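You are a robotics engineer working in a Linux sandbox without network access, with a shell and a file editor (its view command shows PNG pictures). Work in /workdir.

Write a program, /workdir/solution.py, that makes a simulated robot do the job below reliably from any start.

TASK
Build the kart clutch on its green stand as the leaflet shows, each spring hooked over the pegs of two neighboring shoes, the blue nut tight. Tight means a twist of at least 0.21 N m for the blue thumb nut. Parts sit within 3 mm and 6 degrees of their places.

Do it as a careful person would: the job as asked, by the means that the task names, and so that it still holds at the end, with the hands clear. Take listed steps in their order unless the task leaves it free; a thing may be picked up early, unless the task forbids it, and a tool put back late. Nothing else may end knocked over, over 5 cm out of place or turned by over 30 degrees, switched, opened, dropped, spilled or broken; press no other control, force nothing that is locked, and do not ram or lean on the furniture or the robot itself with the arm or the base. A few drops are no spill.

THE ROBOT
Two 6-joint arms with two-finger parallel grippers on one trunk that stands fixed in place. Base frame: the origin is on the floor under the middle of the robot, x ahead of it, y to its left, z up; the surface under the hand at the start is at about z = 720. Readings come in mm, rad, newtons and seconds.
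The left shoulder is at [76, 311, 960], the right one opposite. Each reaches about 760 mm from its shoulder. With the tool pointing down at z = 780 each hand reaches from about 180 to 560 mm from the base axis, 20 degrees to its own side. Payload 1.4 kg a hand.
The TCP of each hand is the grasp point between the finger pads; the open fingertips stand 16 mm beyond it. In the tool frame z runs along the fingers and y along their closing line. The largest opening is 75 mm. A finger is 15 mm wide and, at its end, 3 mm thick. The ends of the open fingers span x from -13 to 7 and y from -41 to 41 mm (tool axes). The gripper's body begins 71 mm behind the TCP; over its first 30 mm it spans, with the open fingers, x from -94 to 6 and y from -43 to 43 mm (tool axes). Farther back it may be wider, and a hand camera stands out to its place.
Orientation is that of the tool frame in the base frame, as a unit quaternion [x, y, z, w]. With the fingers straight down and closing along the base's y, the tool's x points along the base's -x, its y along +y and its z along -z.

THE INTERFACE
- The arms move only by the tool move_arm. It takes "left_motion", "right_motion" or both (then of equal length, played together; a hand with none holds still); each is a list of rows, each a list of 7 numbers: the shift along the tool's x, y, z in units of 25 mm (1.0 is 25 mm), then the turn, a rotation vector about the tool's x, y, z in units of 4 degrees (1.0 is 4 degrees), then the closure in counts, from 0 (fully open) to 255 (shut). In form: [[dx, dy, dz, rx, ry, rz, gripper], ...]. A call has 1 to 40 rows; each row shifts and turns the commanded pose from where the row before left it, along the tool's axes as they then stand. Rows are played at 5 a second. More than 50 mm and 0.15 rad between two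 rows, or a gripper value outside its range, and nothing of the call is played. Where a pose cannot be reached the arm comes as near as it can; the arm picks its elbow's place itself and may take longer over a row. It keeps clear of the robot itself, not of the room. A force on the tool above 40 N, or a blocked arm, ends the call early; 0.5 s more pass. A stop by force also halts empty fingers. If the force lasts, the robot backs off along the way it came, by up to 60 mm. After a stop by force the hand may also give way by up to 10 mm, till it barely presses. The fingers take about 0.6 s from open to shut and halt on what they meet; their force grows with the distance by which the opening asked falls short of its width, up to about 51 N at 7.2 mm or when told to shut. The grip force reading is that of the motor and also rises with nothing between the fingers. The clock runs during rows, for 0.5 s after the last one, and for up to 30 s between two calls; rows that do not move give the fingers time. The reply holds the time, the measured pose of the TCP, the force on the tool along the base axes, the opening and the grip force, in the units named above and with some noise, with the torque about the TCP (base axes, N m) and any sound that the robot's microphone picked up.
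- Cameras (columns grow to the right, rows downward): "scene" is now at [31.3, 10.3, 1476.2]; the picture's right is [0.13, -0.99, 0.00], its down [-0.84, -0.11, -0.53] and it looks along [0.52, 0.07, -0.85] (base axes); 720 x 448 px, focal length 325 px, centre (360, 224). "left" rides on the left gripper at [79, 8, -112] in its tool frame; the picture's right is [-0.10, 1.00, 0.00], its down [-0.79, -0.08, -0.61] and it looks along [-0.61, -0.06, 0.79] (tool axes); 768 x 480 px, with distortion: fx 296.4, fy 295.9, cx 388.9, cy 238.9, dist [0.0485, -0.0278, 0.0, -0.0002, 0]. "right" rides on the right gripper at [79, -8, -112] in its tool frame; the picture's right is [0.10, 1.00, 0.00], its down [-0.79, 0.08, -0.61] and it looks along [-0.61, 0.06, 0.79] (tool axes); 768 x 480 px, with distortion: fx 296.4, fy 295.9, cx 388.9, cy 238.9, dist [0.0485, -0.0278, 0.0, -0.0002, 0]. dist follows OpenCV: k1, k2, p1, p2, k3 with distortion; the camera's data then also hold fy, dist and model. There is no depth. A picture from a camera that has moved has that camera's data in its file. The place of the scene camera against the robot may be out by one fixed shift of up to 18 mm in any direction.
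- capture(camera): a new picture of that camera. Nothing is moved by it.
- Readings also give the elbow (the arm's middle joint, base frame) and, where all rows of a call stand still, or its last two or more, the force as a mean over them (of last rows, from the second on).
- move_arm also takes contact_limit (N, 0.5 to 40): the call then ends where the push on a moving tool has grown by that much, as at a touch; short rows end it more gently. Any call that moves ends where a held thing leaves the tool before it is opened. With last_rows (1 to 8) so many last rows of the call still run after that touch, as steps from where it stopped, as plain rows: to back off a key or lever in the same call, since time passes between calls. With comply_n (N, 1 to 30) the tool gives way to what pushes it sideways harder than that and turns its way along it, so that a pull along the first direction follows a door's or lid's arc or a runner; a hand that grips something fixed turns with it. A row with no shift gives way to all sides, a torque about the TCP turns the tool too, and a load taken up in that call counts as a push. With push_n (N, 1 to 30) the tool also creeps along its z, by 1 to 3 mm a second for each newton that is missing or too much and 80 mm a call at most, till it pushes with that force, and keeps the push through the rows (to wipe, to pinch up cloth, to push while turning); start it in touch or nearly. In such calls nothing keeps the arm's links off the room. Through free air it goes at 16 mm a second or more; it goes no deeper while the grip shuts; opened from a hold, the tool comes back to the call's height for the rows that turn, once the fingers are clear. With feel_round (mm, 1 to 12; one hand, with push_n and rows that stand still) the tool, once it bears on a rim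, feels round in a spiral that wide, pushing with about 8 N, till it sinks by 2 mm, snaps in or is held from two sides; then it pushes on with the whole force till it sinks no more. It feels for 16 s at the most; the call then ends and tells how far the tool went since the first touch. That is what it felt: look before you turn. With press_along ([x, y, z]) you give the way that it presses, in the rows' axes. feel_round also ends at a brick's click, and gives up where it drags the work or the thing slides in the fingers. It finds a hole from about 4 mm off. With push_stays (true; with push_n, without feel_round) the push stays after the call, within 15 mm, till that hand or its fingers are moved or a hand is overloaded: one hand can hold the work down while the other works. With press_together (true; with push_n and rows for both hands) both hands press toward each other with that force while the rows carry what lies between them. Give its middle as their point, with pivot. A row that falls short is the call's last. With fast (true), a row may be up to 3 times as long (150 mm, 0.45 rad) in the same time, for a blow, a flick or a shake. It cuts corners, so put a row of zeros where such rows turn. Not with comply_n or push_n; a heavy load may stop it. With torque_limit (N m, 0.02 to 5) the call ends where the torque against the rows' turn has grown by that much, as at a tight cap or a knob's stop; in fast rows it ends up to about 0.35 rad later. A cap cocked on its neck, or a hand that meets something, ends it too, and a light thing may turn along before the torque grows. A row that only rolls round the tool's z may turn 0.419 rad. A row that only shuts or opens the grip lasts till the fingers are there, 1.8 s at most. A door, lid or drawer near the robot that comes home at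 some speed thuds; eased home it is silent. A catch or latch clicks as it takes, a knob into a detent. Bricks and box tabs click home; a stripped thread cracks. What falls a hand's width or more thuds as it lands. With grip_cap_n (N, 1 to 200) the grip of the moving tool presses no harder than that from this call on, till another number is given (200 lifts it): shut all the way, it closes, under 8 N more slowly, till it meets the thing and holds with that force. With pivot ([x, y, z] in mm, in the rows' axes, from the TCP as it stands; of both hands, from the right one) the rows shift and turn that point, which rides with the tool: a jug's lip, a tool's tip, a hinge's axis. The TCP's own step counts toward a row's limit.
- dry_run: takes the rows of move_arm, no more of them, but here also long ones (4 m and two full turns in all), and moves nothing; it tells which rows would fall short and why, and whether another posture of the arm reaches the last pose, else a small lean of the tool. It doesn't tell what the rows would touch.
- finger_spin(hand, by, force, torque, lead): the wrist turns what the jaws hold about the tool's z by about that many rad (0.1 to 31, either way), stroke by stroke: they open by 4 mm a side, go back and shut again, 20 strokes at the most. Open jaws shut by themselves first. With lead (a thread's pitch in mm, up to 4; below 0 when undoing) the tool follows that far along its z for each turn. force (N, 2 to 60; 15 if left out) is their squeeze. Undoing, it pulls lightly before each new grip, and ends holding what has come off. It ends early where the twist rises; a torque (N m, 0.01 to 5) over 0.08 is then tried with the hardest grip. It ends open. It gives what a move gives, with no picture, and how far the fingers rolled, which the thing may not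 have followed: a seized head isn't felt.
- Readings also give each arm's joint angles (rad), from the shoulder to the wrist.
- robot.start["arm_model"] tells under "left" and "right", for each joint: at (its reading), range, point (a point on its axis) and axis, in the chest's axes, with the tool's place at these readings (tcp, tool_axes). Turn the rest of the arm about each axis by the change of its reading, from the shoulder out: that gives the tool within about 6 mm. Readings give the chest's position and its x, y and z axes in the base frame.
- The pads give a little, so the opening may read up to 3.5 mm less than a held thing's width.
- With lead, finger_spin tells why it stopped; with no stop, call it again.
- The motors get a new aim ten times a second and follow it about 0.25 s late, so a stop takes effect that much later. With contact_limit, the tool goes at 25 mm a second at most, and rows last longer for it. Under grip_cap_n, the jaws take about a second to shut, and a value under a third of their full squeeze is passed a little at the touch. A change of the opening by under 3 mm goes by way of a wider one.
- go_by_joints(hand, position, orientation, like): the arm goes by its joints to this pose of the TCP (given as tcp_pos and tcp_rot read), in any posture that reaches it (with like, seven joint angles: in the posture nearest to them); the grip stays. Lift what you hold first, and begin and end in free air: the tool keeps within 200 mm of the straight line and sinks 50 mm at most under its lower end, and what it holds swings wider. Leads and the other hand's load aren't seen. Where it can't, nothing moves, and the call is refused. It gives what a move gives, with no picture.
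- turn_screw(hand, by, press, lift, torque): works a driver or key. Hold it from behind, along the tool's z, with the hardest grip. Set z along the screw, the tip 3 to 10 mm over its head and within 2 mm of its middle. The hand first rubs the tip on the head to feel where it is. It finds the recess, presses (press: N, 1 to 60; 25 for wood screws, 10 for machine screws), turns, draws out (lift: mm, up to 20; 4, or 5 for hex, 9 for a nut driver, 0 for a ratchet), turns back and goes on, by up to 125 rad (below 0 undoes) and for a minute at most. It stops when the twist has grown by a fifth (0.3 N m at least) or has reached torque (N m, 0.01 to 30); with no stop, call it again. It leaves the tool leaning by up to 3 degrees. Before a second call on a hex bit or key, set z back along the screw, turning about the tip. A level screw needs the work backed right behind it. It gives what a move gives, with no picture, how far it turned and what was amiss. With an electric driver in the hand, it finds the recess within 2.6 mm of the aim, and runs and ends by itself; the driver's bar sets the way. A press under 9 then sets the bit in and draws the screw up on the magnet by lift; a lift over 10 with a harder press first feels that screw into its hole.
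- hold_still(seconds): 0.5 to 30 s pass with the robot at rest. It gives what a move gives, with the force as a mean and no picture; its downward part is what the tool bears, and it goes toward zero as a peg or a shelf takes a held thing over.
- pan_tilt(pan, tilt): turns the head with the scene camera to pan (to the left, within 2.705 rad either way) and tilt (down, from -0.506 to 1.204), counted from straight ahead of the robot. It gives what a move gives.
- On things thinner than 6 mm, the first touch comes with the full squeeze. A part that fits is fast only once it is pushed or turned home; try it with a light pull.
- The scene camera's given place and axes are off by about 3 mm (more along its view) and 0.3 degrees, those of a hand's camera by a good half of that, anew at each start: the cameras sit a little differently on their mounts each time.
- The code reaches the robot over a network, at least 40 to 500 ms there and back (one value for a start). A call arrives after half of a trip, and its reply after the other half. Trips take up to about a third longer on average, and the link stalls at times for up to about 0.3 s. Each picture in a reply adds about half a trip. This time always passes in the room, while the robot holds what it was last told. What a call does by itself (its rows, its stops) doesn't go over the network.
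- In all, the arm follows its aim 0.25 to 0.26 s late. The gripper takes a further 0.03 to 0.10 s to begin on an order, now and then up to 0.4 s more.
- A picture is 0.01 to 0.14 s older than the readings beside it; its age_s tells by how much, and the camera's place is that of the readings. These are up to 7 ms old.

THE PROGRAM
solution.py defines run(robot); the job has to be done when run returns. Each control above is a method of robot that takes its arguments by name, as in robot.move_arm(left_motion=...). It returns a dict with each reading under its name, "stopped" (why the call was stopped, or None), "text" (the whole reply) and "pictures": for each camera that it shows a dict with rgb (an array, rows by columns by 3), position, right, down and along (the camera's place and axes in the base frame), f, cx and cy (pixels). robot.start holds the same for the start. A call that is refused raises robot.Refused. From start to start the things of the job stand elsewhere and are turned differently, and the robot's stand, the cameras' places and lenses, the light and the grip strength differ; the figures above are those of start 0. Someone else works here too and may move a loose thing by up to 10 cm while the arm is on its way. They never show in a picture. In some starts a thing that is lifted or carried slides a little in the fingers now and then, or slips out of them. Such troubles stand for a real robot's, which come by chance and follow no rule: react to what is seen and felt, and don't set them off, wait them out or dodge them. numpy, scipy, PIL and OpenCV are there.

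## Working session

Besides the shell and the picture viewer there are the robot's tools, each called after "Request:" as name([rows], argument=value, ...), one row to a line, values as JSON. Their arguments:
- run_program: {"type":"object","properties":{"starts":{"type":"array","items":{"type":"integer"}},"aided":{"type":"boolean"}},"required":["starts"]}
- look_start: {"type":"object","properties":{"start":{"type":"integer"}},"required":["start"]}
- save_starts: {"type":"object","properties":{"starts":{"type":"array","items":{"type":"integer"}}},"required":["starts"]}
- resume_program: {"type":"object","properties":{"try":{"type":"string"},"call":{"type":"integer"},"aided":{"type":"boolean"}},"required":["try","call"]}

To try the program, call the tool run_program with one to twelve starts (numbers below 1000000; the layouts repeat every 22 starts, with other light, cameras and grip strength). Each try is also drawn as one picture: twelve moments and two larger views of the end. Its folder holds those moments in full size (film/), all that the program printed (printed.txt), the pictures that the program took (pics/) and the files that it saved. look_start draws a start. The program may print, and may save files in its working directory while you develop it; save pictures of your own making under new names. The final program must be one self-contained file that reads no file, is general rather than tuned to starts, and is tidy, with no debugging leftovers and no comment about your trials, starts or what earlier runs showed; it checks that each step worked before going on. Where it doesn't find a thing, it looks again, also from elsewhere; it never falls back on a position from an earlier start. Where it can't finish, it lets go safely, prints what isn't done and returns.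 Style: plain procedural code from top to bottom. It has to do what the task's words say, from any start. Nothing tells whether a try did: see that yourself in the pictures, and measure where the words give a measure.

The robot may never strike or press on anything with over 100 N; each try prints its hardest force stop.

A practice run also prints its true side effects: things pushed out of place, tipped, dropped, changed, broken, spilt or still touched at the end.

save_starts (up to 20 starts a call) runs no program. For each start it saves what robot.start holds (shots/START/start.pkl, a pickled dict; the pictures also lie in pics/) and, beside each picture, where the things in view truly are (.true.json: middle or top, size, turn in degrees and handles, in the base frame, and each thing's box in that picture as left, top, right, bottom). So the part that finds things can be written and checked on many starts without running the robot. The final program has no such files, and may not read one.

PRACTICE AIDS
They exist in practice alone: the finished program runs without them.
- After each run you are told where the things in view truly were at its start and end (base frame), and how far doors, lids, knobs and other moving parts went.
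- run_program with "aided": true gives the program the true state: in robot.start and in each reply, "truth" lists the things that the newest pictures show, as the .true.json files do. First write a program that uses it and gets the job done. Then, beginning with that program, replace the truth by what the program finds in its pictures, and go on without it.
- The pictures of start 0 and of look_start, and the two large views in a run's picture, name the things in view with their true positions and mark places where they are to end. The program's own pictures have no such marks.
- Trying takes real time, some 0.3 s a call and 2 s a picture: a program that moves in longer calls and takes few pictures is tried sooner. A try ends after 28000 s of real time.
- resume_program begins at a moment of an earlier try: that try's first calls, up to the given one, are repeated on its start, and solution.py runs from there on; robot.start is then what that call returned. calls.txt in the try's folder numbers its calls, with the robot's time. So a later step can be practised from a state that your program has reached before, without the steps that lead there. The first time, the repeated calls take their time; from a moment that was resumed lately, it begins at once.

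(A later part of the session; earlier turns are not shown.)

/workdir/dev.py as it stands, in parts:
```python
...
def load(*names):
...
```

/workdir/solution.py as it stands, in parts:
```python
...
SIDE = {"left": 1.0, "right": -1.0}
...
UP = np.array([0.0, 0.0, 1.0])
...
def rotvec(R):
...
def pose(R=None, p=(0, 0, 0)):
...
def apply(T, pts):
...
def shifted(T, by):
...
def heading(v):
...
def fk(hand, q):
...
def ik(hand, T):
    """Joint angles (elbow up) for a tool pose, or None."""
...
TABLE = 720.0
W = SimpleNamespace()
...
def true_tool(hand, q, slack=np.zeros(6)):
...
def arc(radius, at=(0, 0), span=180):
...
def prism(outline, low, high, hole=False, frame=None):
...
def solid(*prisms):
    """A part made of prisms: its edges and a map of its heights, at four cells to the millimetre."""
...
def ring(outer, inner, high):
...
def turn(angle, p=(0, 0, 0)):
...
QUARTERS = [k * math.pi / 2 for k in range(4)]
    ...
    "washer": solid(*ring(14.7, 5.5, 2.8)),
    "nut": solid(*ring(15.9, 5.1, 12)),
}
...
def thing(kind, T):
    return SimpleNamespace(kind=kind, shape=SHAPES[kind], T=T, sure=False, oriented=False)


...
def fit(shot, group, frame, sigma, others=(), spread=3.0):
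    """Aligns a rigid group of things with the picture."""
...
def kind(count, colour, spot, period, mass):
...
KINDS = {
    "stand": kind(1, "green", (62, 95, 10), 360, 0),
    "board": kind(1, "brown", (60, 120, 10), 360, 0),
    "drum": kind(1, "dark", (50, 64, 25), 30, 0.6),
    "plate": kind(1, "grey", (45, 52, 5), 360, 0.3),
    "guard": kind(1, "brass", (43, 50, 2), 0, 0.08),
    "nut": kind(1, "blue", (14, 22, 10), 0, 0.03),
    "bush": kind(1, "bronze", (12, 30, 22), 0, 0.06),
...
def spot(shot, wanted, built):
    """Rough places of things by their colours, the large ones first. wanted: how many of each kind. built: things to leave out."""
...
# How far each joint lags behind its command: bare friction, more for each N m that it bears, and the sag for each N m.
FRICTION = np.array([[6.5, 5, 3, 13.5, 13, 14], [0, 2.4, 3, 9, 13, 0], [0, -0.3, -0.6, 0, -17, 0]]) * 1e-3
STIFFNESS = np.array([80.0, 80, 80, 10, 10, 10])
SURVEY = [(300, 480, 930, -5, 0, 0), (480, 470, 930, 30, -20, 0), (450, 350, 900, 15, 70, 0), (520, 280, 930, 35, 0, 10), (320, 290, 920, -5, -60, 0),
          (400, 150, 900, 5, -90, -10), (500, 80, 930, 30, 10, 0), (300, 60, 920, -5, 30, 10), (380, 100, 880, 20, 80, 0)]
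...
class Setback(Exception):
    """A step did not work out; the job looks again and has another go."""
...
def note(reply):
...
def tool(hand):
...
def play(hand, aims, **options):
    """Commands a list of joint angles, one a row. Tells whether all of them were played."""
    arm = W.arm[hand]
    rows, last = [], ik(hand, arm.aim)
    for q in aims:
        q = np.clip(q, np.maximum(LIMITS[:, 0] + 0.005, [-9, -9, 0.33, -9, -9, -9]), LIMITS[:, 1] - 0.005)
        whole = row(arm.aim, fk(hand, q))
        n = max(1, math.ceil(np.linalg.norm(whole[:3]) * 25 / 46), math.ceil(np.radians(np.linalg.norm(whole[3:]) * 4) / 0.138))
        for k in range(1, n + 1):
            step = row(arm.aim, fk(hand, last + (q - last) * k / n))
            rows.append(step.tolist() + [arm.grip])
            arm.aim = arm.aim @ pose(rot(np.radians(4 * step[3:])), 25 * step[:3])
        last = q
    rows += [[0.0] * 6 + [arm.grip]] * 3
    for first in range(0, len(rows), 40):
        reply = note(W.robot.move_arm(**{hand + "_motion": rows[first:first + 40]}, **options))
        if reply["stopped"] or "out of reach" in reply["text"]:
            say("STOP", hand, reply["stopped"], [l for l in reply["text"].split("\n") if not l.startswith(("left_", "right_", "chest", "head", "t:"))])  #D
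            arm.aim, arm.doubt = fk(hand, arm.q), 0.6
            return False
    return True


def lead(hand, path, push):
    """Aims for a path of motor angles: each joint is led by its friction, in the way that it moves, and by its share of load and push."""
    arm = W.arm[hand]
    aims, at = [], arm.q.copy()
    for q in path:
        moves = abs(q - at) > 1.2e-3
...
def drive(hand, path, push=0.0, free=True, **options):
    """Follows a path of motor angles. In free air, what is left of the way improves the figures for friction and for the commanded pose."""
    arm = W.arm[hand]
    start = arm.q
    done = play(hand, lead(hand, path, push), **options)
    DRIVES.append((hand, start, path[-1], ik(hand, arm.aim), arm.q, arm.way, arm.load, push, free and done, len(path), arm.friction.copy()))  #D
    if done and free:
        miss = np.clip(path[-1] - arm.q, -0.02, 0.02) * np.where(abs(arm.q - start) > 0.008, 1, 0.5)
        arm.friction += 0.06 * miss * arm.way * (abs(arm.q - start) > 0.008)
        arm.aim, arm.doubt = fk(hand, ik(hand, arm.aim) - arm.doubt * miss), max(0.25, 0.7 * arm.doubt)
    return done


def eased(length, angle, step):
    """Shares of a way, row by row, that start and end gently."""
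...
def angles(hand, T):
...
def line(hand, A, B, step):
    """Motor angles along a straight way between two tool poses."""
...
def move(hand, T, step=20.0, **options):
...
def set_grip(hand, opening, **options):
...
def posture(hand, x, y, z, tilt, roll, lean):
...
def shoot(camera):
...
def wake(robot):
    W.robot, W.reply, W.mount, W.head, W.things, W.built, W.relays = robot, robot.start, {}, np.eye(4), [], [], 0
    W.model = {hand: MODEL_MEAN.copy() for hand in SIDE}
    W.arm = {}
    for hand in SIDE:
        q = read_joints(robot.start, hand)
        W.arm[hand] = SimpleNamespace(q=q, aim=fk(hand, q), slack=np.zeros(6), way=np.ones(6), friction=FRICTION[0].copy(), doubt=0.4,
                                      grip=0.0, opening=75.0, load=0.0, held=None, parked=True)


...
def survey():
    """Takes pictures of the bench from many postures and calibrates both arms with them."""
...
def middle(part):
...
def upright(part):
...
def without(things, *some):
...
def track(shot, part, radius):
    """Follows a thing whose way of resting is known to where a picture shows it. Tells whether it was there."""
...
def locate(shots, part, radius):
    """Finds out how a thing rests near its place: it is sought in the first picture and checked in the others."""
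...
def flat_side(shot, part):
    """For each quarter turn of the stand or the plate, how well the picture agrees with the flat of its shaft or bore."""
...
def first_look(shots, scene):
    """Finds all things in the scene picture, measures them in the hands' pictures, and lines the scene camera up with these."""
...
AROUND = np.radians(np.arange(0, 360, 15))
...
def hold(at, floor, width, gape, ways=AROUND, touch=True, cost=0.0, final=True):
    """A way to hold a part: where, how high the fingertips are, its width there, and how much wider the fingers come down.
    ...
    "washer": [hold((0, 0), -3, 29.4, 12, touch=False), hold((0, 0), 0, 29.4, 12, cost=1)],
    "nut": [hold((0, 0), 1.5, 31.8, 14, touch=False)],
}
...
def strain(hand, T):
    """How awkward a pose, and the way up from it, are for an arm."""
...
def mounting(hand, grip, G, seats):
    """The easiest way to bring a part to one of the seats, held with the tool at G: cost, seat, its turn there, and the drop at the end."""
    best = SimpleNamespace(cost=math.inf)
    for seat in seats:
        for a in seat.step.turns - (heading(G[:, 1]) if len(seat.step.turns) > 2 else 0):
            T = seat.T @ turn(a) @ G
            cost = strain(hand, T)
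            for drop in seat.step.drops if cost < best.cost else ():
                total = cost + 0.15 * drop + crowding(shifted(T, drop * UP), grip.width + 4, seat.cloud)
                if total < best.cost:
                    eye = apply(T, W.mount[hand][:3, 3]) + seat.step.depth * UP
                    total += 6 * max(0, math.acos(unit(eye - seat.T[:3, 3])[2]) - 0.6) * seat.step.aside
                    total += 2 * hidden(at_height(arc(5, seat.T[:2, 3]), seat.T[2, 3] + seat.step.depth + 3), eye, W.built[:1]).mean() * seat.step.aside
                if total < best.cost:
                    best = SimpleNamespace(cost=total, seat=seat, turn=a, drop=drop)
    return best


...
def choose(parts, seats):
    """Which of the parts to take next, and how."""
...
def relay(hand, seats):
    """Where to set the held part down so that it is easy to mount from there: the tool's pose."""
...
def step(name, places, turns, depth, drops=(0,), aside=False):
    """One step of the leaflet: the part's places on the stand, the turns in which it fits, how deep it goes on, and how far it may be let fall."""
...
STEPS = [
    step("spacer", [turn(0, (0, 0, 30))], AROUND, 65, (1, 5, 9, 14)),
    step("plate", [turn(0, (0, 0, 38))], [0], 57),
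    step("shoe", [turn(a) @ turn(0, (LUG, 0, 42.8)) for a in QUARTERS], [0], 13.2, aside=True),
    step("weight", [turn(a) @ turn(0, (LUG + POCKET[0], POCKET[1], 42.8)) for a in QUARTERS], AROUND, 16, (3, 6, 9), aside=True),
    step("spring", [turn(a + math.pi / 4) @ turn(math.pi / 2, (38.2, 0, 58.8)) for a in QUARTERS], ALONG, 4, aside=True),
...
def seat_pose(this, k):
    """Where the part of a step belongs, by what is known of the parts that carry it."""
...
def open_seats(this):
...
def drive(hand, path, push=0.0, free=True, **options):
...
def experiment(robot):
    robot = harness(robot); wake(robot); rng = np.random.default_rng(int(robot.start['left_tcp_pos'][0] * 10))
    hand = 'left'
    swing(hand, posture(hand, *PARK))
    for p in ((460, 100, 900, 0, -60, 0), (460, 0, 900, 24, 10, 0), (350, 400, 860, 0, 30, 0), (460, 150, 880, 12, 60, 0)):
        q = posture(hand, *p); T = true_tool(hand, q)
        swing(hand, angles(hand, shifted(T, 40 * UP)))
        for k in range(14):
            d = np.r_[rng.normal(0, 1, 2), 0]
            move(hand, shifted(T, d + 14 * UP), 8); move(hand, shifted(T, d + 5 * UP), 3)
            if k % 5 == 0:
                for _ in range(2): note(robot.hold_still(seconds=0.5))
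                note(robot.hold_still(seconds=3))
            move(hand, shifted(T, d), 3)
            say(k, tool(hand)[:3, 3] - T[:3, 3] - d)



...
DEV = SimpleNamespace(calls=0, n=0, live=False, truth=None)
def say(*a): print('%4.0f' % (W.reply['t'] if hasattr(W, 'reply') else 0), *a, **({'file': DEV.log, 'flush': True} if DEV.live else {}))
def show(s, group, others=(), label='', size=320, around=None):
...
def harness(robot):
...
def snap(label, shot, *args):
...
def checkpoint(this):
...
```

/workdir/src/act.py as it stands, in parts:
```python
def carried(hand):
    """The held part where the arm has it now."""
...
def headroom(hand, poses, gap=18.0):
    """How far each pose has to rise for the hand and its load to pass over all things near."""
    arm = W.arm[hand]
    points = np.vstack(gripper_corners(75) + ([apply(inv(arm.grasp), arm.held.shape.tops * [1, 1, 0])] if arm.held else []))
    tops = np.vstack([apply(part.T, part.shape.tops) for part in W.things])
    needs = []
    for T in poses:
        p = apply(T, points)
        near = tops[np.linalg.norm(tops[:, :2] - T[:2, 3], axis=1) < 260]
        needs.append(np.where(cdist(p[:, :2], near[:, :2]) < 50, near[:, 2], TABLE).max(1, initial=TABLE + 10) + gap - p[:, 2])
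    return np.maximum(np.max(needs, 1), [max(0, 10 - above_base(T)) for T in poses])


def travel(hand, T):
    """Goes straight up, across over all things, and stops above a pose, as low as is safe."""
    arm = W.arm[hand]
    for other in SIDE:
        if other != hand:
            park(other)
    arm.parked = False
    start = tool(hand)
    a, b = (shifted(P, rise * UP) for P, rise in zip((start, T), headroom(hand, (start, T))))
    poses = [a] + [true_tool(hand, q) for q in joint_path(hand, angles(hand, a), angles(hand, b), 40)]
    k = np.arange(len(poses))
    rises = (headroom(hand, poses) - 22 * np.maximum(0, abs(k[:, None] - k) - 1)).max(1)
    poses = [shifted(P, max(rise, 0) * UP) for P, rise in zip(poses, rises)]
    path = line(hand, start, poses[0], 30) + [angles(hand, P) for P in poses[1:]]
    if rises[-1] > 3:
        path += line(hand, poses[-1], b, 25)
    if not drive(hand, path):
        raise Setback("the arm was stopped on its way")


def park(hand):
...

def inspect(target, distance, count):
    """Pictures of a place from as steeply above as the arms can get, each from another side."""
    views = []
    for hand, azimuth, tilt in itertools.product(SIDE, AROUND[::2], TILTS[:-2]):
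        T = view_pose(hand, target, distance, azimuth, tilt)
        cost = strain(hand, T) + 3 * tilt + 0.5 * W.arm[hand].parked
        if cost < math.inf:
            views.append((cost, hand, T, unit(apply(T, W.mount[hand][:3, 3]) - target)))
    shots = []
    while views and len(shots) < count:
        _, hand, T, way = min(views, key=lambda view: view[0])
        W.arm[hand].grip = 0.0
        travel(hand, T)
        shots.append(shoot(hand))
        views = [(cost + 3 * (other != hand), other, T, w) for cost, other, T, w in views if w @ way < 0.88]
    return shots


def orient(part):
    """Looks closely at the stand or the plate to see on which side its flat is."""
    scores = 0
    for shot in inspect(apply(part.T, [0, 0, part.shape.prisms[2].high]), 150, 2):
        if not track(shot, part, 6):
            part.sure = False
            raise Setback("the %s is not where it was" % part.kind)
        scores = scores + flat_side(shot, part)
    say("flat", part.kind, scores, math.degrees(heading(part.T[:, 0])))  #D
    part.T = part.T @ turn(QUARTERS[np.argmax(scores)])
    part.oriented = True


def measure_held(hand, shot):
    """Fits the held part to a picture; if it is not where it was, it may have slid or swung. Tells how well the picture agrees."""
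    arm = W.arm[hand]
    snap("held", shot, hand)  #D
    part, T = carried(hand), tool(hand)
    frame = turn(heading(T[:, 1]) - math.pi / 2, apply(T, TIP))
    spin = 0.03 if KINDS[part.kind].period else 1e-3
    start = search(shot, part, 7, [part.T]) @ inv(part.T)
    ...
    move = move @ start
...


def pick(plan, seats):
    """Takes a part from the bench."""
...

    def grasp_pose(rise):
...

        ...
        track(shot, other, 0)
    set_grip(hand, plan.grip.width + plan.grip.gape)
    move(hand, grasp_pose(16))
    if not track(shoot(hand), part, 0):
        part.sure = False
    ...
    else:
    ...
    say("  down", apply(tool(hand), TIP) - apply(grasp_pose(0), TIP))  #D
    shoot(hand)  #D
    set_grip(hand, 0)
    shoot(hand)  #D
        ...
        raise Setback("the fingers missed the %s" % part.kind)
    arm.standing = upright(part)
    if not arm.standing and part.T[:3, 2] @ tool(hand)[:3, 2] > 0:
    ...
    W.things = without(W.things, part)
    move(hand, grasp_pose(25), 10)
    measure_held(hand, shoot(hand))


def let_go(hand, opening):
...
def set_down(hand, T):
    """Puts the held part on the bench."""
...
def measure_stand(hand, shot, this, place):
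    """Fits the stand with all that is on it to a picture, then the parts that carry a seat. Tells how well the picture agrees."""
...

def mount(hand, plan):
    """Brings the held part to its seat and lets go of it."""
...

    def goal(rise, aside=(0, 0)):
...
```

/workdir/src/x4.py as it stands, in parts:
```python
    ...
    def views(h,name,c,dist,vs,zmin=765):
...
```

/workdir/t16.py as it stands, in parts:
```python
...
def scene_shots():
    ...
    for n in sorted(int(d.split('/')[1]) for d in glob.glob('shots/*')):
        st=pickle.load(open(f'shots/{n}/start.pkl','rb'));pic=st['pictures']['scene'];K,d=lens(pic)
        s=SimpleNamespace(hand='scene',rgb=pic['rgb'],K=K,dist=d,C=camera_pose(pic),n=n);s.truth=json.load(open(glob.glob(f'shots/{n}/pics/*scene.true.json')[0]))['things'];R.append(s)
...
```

```bash
cd /workdir && python3 - <<'E'
def sub(f,*pairs):
    s=open(f'src/{f}.py').read()
    for a,b in pairs:
        assert s.count(a)==1,(f,a,s.count(a)); s=s.replace(a,b)
    open(f'src/{f}.py','w').write(s)
sub('shape',('"nut": solid(*ring(15.9, 5.1, 12)),','"nut": solid(prism(arc(9), 0, 4), prism(arc(15.9), 4, 15.7), prism(arc(5.1), 0, 15.7, hole=True)),'))
sub('find',('"nut": kind(1, "blue", (14, 22, 10), 0, 0.03)','"nut": kind(1, "blue", (14, 22, 14), 0, 0.03)'))
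sub('plan',('"nut": [hold((0, 0), 1.5, 31.8, 14, touch=False)]','"nut": [hold((0, 0), 5, 31.8, 14, touch=False)]'),
 ('best = SimpleNamespace(cost=total, seat=seat, turn=a, drop=drop)','best = SimpleNamespace(cost=total, hand=hand, step=seat.step, place=seat.place, turn=a, drop=drop)'))
sub('mot',('[[6.5, 5, 3, 13.5, 13, 14]','[[4.8, 5, 3, 13.5, 11.3, 13.5]'),
('''        miss = np.clip(path[-1] - arm.q, -0.02, 0.02) * np.where(abs(arm.q - start) > 0.008, 1, 0.5)
        arm.friction += 0.06 * miss * arm.way * (abs(arm.q - start) > 0.008)
        arm.aim, arm.doubt = fk(hand, ik(hand, arm.aim) - arm.doubt * miss), max(0.25, 0.7 * arm.doubt)
''','''        miss = path[-1] - arm.q
        arm.friction = np.clip(arm.friction + 0.06 * np.clip(miss, -0.005, 0.005) * arm.way, FRICTION[0] - 0.005, FRICTION[0] + 0.005)
        arm.aim, arm.doubt = fk(hand, ik(hand, arm.aim) - arm.doubt * miss / max(1, abs(miss).max() / 0.03)), max(0.2, 0.7 * arm.doubt)
'''),
('    start = arm.q\n','    start = arm.q  #D\n'),
('''    for first in range(0, len(rows), 40):
        reply = note(W.robot.move_arm(**{hand + "_motion": rows[first:first + 40]}, **options))
        if reply["stopped"] or "out of reach" in reply["text"]:
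            say("STOP", hand, reply["stopped"], [l for l in reply["text"].split("\\n") if not l.startswith(("left_", "right_", "chest", "head", "t:"))])  #D
            arm.aim, arm.doubt = fk(hand, arm.q), 0.6
            return False
    return True
''','''    for first in range(0, len(rows), 40):
        reply = note(W.robot.move_arm(**{hand + "_motion": rows[first:first + 40]}, **options))
        stopped = reply["stopped"] or "out of reach" in reply["text"]
        if stopped:
            say("STOP", hand, reply["stopped"], [l for l in reply["text"].split("\\n") if not l.startswith(("left_", "right_", "chest", "head", "t:"))])  #D
            arm.aim, arm.doubt = fk(hand, arm.q), 0.6
        if arm.held and arm.opening < max(arm.hold.width - 4.5, 0.45 * arm.hold.width):
            name, arm.held, arm.load, W.last_seen = arm.held.kind, None, 0.0, tool(hand)[:3, 3]
            raise Setback("the %s slipped out of the fingers" % name)
        if stopped:
            return False
    return True
'''),
('W.head, W.things, W.built, W.relays = robot, robot.start, {}, np.eye(4), [], [], 0','W.head, W.things, W.built, W.relays, W.last_seen = robot, robot.start, {}, np.eye(4), [], [], 0, None'))
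sub('see',('sure=False, oriented=False)','sure=False, oriented=False, flats=np.zeros(4))'))
s=open('src/act.py').read()
a=s.index('def mount(hand, plan):')
s=s[:a]+'''def goal(plan, rise, aside=(0, 0), spin=0.0):
    """The tool's pose that has the held part so far above its seat."""
    return shifted(seat_pose(plan.step, plan.place) @ turn(plan.turn + spin), np.r_[aside, rise]) @ W.arm[plan.hand].grasp


def offset(plan):
    return carried(plan.hand).T[:3, 3] - seat_pose(plan.step, plan.place)[:3, 3]


def look(plan):
    shot = shoot(plan.hand)
    measure_stand(plan.hand, shot, plan.step, plan.place)
    measure_held(plan.hand, shot)


def approach(plan):
    """Brings the held part to just above where it has to go on."""
    travel(plan.hand, goal(plan, plan.step.depth + 5))
    for rise in (16, 5):
        move(plan.hand, goal(plan, plan.step.depth + rise), 8)
        look(plan)


def engage(plan):
    """Lowers the held part until it goes on; where it bears on a rim, lifts it and tries a little to the side."""
    hand, depth = plan.hand, plan.step.depth
    for k in range(24):
        aside = 0.4 * math.sqrt(k) * np.array([math.cos(2.4 * k), math.sin(2.4 * k)])
        if k:
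            move(hand, goal(plan, depth + 12, aside), 8, free=False)
            move(hand, goal(plan, depth + 4, aside), 3)
        if k % 3 == 2:
            look(plan)
        before = offset(plan) - depth * UP  #D
        move(hand, goal(plan, depth - min(12, depth + 6), aside), 3, free=False)
        say("  peck", aside, before, offset(plan) - depth * UP)  #D
        if offset(plan)[2] < max(depth - 6, 1.5):
            return True
    return False


def slide(plan):
    """Slides the held part down to its seat, rocking it where it sticks."""
    for _ in range(4):
        move(plan.hand, goal(plan, plan.drop or -6), 6, free=False)
        here = offset(plan)[2]
        say("  slid", offset(plan), plan.drop)  #D
        if here < plan.drop + 2.5:
            return True
        drive(plan.hand, [angles(plan.hand, goal(plan, here - 8, 4 * np.array([math.cos(a), math.sin(a)]))) for a in np.arange(14) * 0.9], free=False)
        say("  wiggled", offset(plan))  #D
    return False


def mount(plan):
    """Brings the held part to its seat, lets go of it and checks that it sits there."""
    hand, this = plan.hand, plan.step
    arm = W.arm[hand]
    approach(plan)
    if not (engage(plan) and slide(plan)):
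        move(hand, goal(plan, this.depth + 25), 8, free=False)
        arm.mountable = False
        for part in (arm.held, W.built[0]) if this.kind == "plate" else ():
            part.oriented, part.flats[0] = False, part.flats[0] - 0.15
        raise Setback("the %s does not go on" % this.kind)
    look(plan)  #D
    part = let_go(hand, arm.hold.width + 5)
    part.T, part.place = seat_pose(this, plan.place) @ turn(plan.turn), plan.place
    W.built.append(part)
    move(hand, shifted(tool(hand), 25 * UP), 10, free=False)
    shot = shoot(hand)
    measure_stand(hand, shot, this, plan.place)
    snap("seated", shot, hand)  #D
    move_, agree = fit(shot, [part], pose(None, middle(part)), [1, 1, 1, 1e-3, 1e-3, 0.03], without(W.built, part), 2.0)  #D
    say("  seated %.2f" % agree, apply(move_, middle(part)) - middle(part))  #D
    show(shot, [thing(part.kind, move_ @ part.T)], without(W.built, part), "seated %s %.2f" % (part.kind, agree))  #D
'''
s=s.replace('''TABLE).max(1, initial=TABLE + 10) + gap''','''TABLE).max(1, initial=TABLE + 38) + gap''')
s=s.replace('''def inspect(target, distance, count):
    """Pictures of a place from as steeply above as the arms can get, each from another side."""''','''def inspect(target, distance):
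    """Yields pictures of a place from as steeply above as the arms can get, each from another side."""''')
s=s.replace('''        if cost < math.inf:
            views.append''','''        if cost < math.inf and not W.arm[hand].held:
            views.append''')
s=s.replace('''    shots = []
    while views and len(shots) < count:''','''    while views:''').replace('''        shots.append(shoot(hand))
''','''        yield shoot(hand)
''').replace('''w @ way < 0.88]
    return shots
''','''w @ way < 0.88]
''')
a,b=s.index('def orient('),s.index('def measure_held')
s=s[:a]+'''def missing(part):
    """Marks a loose thing's place as unknown."""
    part.sure, W.last_seen = part.kind == "stand", middle(part)
    return Setback("the %s is not where it was" % part.kind)


def orient(part):
    """Looks closely at the stand or the plate to see on which side its flat is."""
    for k, shot in enumerate(inspect(apply(part.T, [0, 0, part.shape.prisms[2].high]), 150)):
        if part.kind == "stand":
            measure_stand(shot.hand, shot, STEPS[0], 0)
        elif not track(shot, part, 6):
            raise missing(part)
        part.flats += flat_side(shot, part)
        say("flat", part.kind, part.flats, math.degrees(heading(part.T[:, 0])))  #D
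        if k > 2 or k and np.diff(np.sort(part.flats))[-1] > 0.15:
            break
    side = np.argmax(part.flats)
    part.T, part.flats, part.oriented = part.T @ turn(QUARTERS[side]), np.roll(part.flats, -side), True


'''+s[b:]
s=s.replace('''        part.sure = False
        raise Setback("the %s is not where it was" % part.kind)
''','''        raise missing(part)
''')
s=s.replace('''        set_grip(hand, plan.grip.width + plan.grip.gape)
        part.sure = False
        raise Setback("the fingers missed the %s" % part.kind)''','''        set_grip(hand, plan.grip.width + plan.grip.gape)
        raise missing(part)''')
s=s.replace('''    shoot(hand)  #D
''','')
s=s.replace('arm.standing = upright(part)','arm.standing, arm.mountable = upright(part), plan.grip.final')
s=s.replace('''    move(hand, grasp_pose(25), 10)
    measure_held''','''    move(hand, grasp_pose(25), 10)
    measure_held''')
s=s.replace('def pick(plan, seats):','def pick(plan):')
open('src/act.py','w').write(s)
open('src/job.py','w').write('''def lacking():
    """How many things of each kind have no known place."""
    known = [part.kind for part in W.things if part.sure] + [arm.held.kind for arm in W.arm.values() if arm.held]
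    return {name: sort.count - known.count(name) for name, sort in KINDS.items() if sort.count > known.count(name)}


def wide_views():
    """Yields pictures of the bench: from the head, then from the hands, first of where a thing was last seen."""
    for hand in SIDE:
        park(hand)
    yield shoot("scene")
    if W.last_seen is not None:
        yield from itertools.islice(inspect(np.r_[W.last_seen[:2], TABLE], 280), 3)
    for hand, view in itertools.product(SIDE, SURVEY):
        if not W.arm[hand].held:
            travel(hand, true_tool(hand, posture(hand, *view)))
            yield shoot(hand)


def seek(name):
    """Looks for the things whose places are not known, until one of this kind is found."""
    known, false = lacking().get(name, 0), []
    for shot in wide_views():
        for part in spot(shot, lacking(), [part for part in W.things if part.sure] + false)[0]:
            W.things = [other for other in W.things if other.sure or other.kind != part.kind] + [part]
            shots = list(itertools.islice(inspect(middle(part), 190), 2))
            if shots:
                locate(shots, part, 15)
            say("seek", part.kind, part.T[:3, 3], part.sure)  #D
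            false += [part] * (not part.sure)
        if lacking().get(name, 0) < known:
            W.things = [part for part in W.things if part.sure or part.kind in lacking()]
            return
    raise Setback("the %s cannot be found" % name)


def deliver(hand, seats):
    """Mounts the held part, or sets it down where it can be taken better."""
    arm = W.arm[hand]
    plan = mounting(hand, arm.hold, arm.grasp, seats) if arm.mountable else SimpleNamespace(cost=math.inf)
    if plan.cost + (arm.tilt / 0.6) ** 2 < 6 + 2 * W.relays:
        say("mount", arm.held.kind, plan.place, "cost %.1f" % plan.cost, "psi %.0f" % (math.degrees(heading(goal(plan, 0)[:, 1])) - 90))  #D
        start_nut(plan) if plan.step.kind == "nut" else mount(plan)
        W.relays = 0
    else:
        say("relay", arm.held.kind, plan.cost)  #D
        W.relays += 1
        set_down(hand, relay(hand, seats))


def advance(this):
    """Does the next thing that a step of the leaflet needs."""
    holding = [hand for hand, arm in W.arm.items() if arm.held]
    parts = [part for part in without(W.things, *W.built) if part.kind == this.kind]
    if holding:
        deliver(holding[0], open_seats(this))
    elif this.kind in lacking():
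        seek(this.kind)
    elif not W.built[0].oriented:
        orient(W.built[0])
    elif this.kind == "plate" and not parts[0].oriented:
        orient(parts[0])
    else:
        plan = choose([part for part in parts if part.sure], open_seats(this))
        if not plan.hand:
            raise missing(parts[0])
        say("pick", this.kind, plan.part.T[:3, 3], plan.hand, "w", plan.grip.width, "tilt %.0f way %.0f cost %.1f" % (math.degrees(plan.tilt), math.degrees(plan.way), plan.cost))  #D
        pick(plan)


def begin(robot):
    wake(robot)
    shots = survey()
    robot.pan_tilt(pan=0.1, tilt=1.0)
    first_look(shots, shoot("scene"))
    W.built = W.things[:1]


def build(steps):
    for this in steps:
        setbacks = 0
        while open_seats(this):
            checkpoint(this)  #D
            try:
                advance(this)
            except Setback as trouble:
                say("SETBACK", trouble)  #D
                setbacks += 1
                if setbacks > 2 + len(this.places):
                    raise


def run(robot):
    robot = harness(robot)  #D
    begin(robot)
    build(STEPS)
''')
open('src/e6.py','w').write('''def stroke_range(hand, G, centre):
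    """The turn at which a stroke about an upright axis best begins, and how long it can be."""
    costs = np.array([strain(hand, turn(-a, centre) @ G) for a in AROUND])
    options = [(np.roll(costs, -k)[:n + 1].max() - 0.4 * n, -AROUND[k], AROUND[n]) for k in range(len(AROUND)) for n in range(2, 9)]
    return min(options)


def report(hand, plan, label):
    shot = shoot(hand); snap("nut", shot, hand)
    r = W.reply
    t = [x for x in (DEV.truth or []) if "nut" in x["name"]]
    say("  NUT", label, offset(plan) if W.arm[hand].held else "", "tq", r[hand + "_wrist_torque"], "open", r[hand + "_opening"], [(x["centre"], x["yaw"], x["tilt"]) for x in t], [l for l in r["text"].split("\\n") if not l.startswith(("left_", "right_", "chest", "head", "t:"))])
    show(shot, W.built[:1], (), "nut " + label, 320, 100)


def start_nut(plan):
    hand = plan.hand; arm = W.arm[hand]; nut = arm.held
    seat = seat_pose(plan.step, 0)
    cost, a, length = stroke_range(hand, arm.grasp, seat[:3, 3] + 8 * UP)
    plan.turn = a - heading(seat[:, 0]); say("strokes", cost, math.degrees(a), math.degrees(length))
    approach(plan); report(hand, plan, "hover")
    for k in range(3):
        move(hand, goal(plan, 11 - 8), 3, free=False); report(hand, plan, "down")
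        if k < 2: move(hand, goal(plan, 23), 8, free=False); move(hand, goal(plan, 15), 3)
    for k in range(44):
        z = offset(plan)[2]
        if k >= 4: set_grip(hand, 0, grip_cap_n=15)
        q0 = arm.q
        drive(hand, [angles(hand, goal(plan, z - 4, spin=-length * s)) for s in eased(0, length, 1)], free=False)
        lagged = rotvec(goal(plan, z, spin=-length)[:3, :3].T @ tool(hand)[:3, :3])[2]
        say("  turned lag %.3f" % lagged, offset(plan), W.reply[hand + "_wrist_torque"], W.reply[hand + "_grasp_force"])
        if k < 6 or k % 4 == 0 or abs(lagged) > 0.015: report(hand, plan, "turned %d" % k)
        if abs(lagged) > 0.015 and k > 4: DEV.n += 1
        if DEV.n > 2: break
        z = offset(plan)[2]
        if k < 3:
            move(hand, goal(plan, z + 7, spin=-length), 3, free=False); say("  pulled", offset(plan))
            move(hand, goal(plan, z - 4, spin=-length), 3, free=False); say("  back", offset(plan))
        arm.held = None; arm.load = 0
        set_grip(hand, 46, grip_cap_n=200)
        drive(hand, [angles(hand, goal(plan, z, spin=-length * (1 - s))) for s in eased(0, length, 1)])
        shot = shoot(hand) if k < 6 or k % 2 else None
        if shot:
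            p = thing("nut", shifted(seat_pose(plan.step, 0), z * UP)); m, agree = fit(shot, [p], pose(None, middle(p)), [.7, .7, 3, .02, .02, 1e-3], W.built)
            say("  seen %.2f" % agree, (m @ p.T)[:3, 3] - seat_pose(plan.step, 0)[:3, 3], np.degrees(rotvec(m[:3, :3])), [(x["centre"], x["yaw"], x["tilt"]) for x in (DEV.truth or []) if "nut" in x["name"]]); show(shot, [thing("nut", m @ p.T)], (), "nut seen")
            if agree > .4: z = (m @ p.T)[2, 3] - seat_pose(plan.step, 0)[2, 3]; move(hand, goal(plan, z), 3)
        set_grip(hand, 0, grip_cap_n=15 if k >= 3 else 200); arm.held = nut
    raise SystemExit


def experiment(robot):
    robot = harness(robot)
    begin(robot)
    build(STEPS[-2:] if NUT_ONLY(robot) else STEPS)


def NUT_ONLY(robot):
    return any(abs(robot.start["left_tcp_pos"][0] - x) + abs(robot.start["left_tcp_pos"][1] - y) < 1.0 for x, y in MARKED)
''')
import pickle
m=[pickle.load(open(f'shots/{n}/start.pkl','rb'))['left_tcp_pos'][:2] for n in (3,4)]
print([[round(v) for v in pickle.load(open(f'shots/{n}/start.pkl','rb'))['left_tcp_pos'][:2]] for n in range(20)])
open('src/e6.py','a').write('MARKED=%r\n'%[list(map(float,x)) for x in m])
E
./mk.sh extra=e6 && grep -n "def pick" -A48 solution.py | head -70
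```

```text
[[256, 470], [281, 184], [251, 103], [289, 167], [270, 50], [245, 117], [332, 214], [264, 71], [324, 229], [266, 69], [254, 95], [247, 112], [252, 100], [305, 129], [315, 103], [259, 80], [234, 139], [315, 109], [294, 156], [286, 421]]
1366:def pick(plan):
1367-    """Takes a part from the bench."""
1368-    hand, part = plan.hand, plan.part
1369-    arm = W.arm[hand]
1370-
1371-    def grasp_pose(rise):
1372-        return shifted(stance(part) @ grip_pose(plan.grip, plan.way, plan.tilt), rise * UP)
1373-
1374-    arm.grip = 0.0
1375-    travel(hand, grasp_pose(30))
1376-    shot = shoot(hand)
1377-    if not track(shot, part, 8):
1378-        raise missing(part)
1379-    for other in without(neighbours(part, 60), *W.built):
1380-        track(shot, other, 0)
1381-    set_grip(hand, plan.grip.width + plan.grip.gape)
1382-    move(hand, grasp_pose(16))
1383-    if not track(shoot(hand), part, 0):
1384-        raise missing(part)
1385-    if plan.grip.touch:
1386-        move(hand, grasp_pose(-2), 5, free=False)
1387-    else:
1388-        move(hand, grasp_pose(0), 5)
1389-    say("  down", apply(tool(hand), TIP) - apply(grasp_pose(0), TIP))  #D
1390-    set_grip(hand, 0)
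1391-    say("  grip", arm.opening, plan.grip.width, W.reply[hand + "_grasp_force"], apply(tool(hand), TIP) - apply(grasp_pose(0), TIP))  #D
1392-    if not -4.5 < arm.opening - plan.grip.width < 2:
1393-        set_grip(hand, plan.grip.width + plan.grip.gape)
1394-        raise missing(part)
1395-    arm.standing, arm.mountable = upright(part), plan.grip.final
1396-    if not arm.standing and part.T[:3, 2] @ tool(hand)[:3, 2] > 0:
1397-        part.T = part.T @ pose(rot([math.pi, 0, 0]), [0, 0, part.shape.height])
1398-    arm.held, arm.hold, arm.tilt, arm.grasp, arm.load = part, plan.grip, plan.tilt, inv(part.T) @ grasp_pose(0), 9.81 * KINDS[part.kind].mass
1399-    W.things = without(W.things, part)
1400-    move(hand, grasp_pose(25), 10)
1401-    measure_held(hand, shoot(hand))
1402-
1403-
1404-def let_go(hand, opening):
1405-    arm = W.arm[hand]
1406-    part = carried(hand)
1407-    arm.held, arm.load = None, 0.0
1408-    W.things.append(part)
1409-    set_grip(hand, opening)
1410-    return part
1411-
1412-
1413-def set_down(hand, T):
1414-    """Puts the held part on the bench."""
```

```bash
cd /workdir && python3 - <<'E'
s=open('src/act.py').read()
s=s.replace('''    arm.grip = 0.0
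    travel(hand, grasp_pose(30))''','''    travel(hand, grasp_pose(30))''').replace('''        W.arm[hand].grip = 0.0
''','')
s=s.replace('''    """Goes straight up, across over all things, and stops above a pose, as low as is safe."""''','''    """Goes straight up, across over all things, and stops above a pose, as low as is safe. An empty hand opens on the way."""''')
s=s.replace('''    path = line(hand, start, poses[0], 30) + [angles(hand, P) for P in poses[1:]]
    if rises[-1] > 3:
        path += line(hand, poses[-1], b, 25)
    if not drive(hand, path):
''','''    up = line(hand, start, poses[0], 30)
    across = [angles(hand, P) for P in poses[1:]] + (line(hand, poses[-1], b, 25) if rises[-1] > 3 else [])
    if arm.grip and not arm.held:
        drive(hand, up)
        up, arm.grip = [], 0.0
    if not drive(hand, up + across):
''')
open('src/act.py','w').write(s)
E
cat > sub.py <<'E'
def sub(f,*pairs):
    s=open(f'/workdir/src/{f}.py').read()
    for a,b in pairs:
        assert s.count(a)==1,(f,a,s.count(a)); s=s.replace(a,b)
    open(f'/workdir/src/{f}.py','w').write(s)
E
./mk.sh extra=e6; python3 -m pyflakes solution.py 2>/dev/null | head
```

```text
(no output)
```

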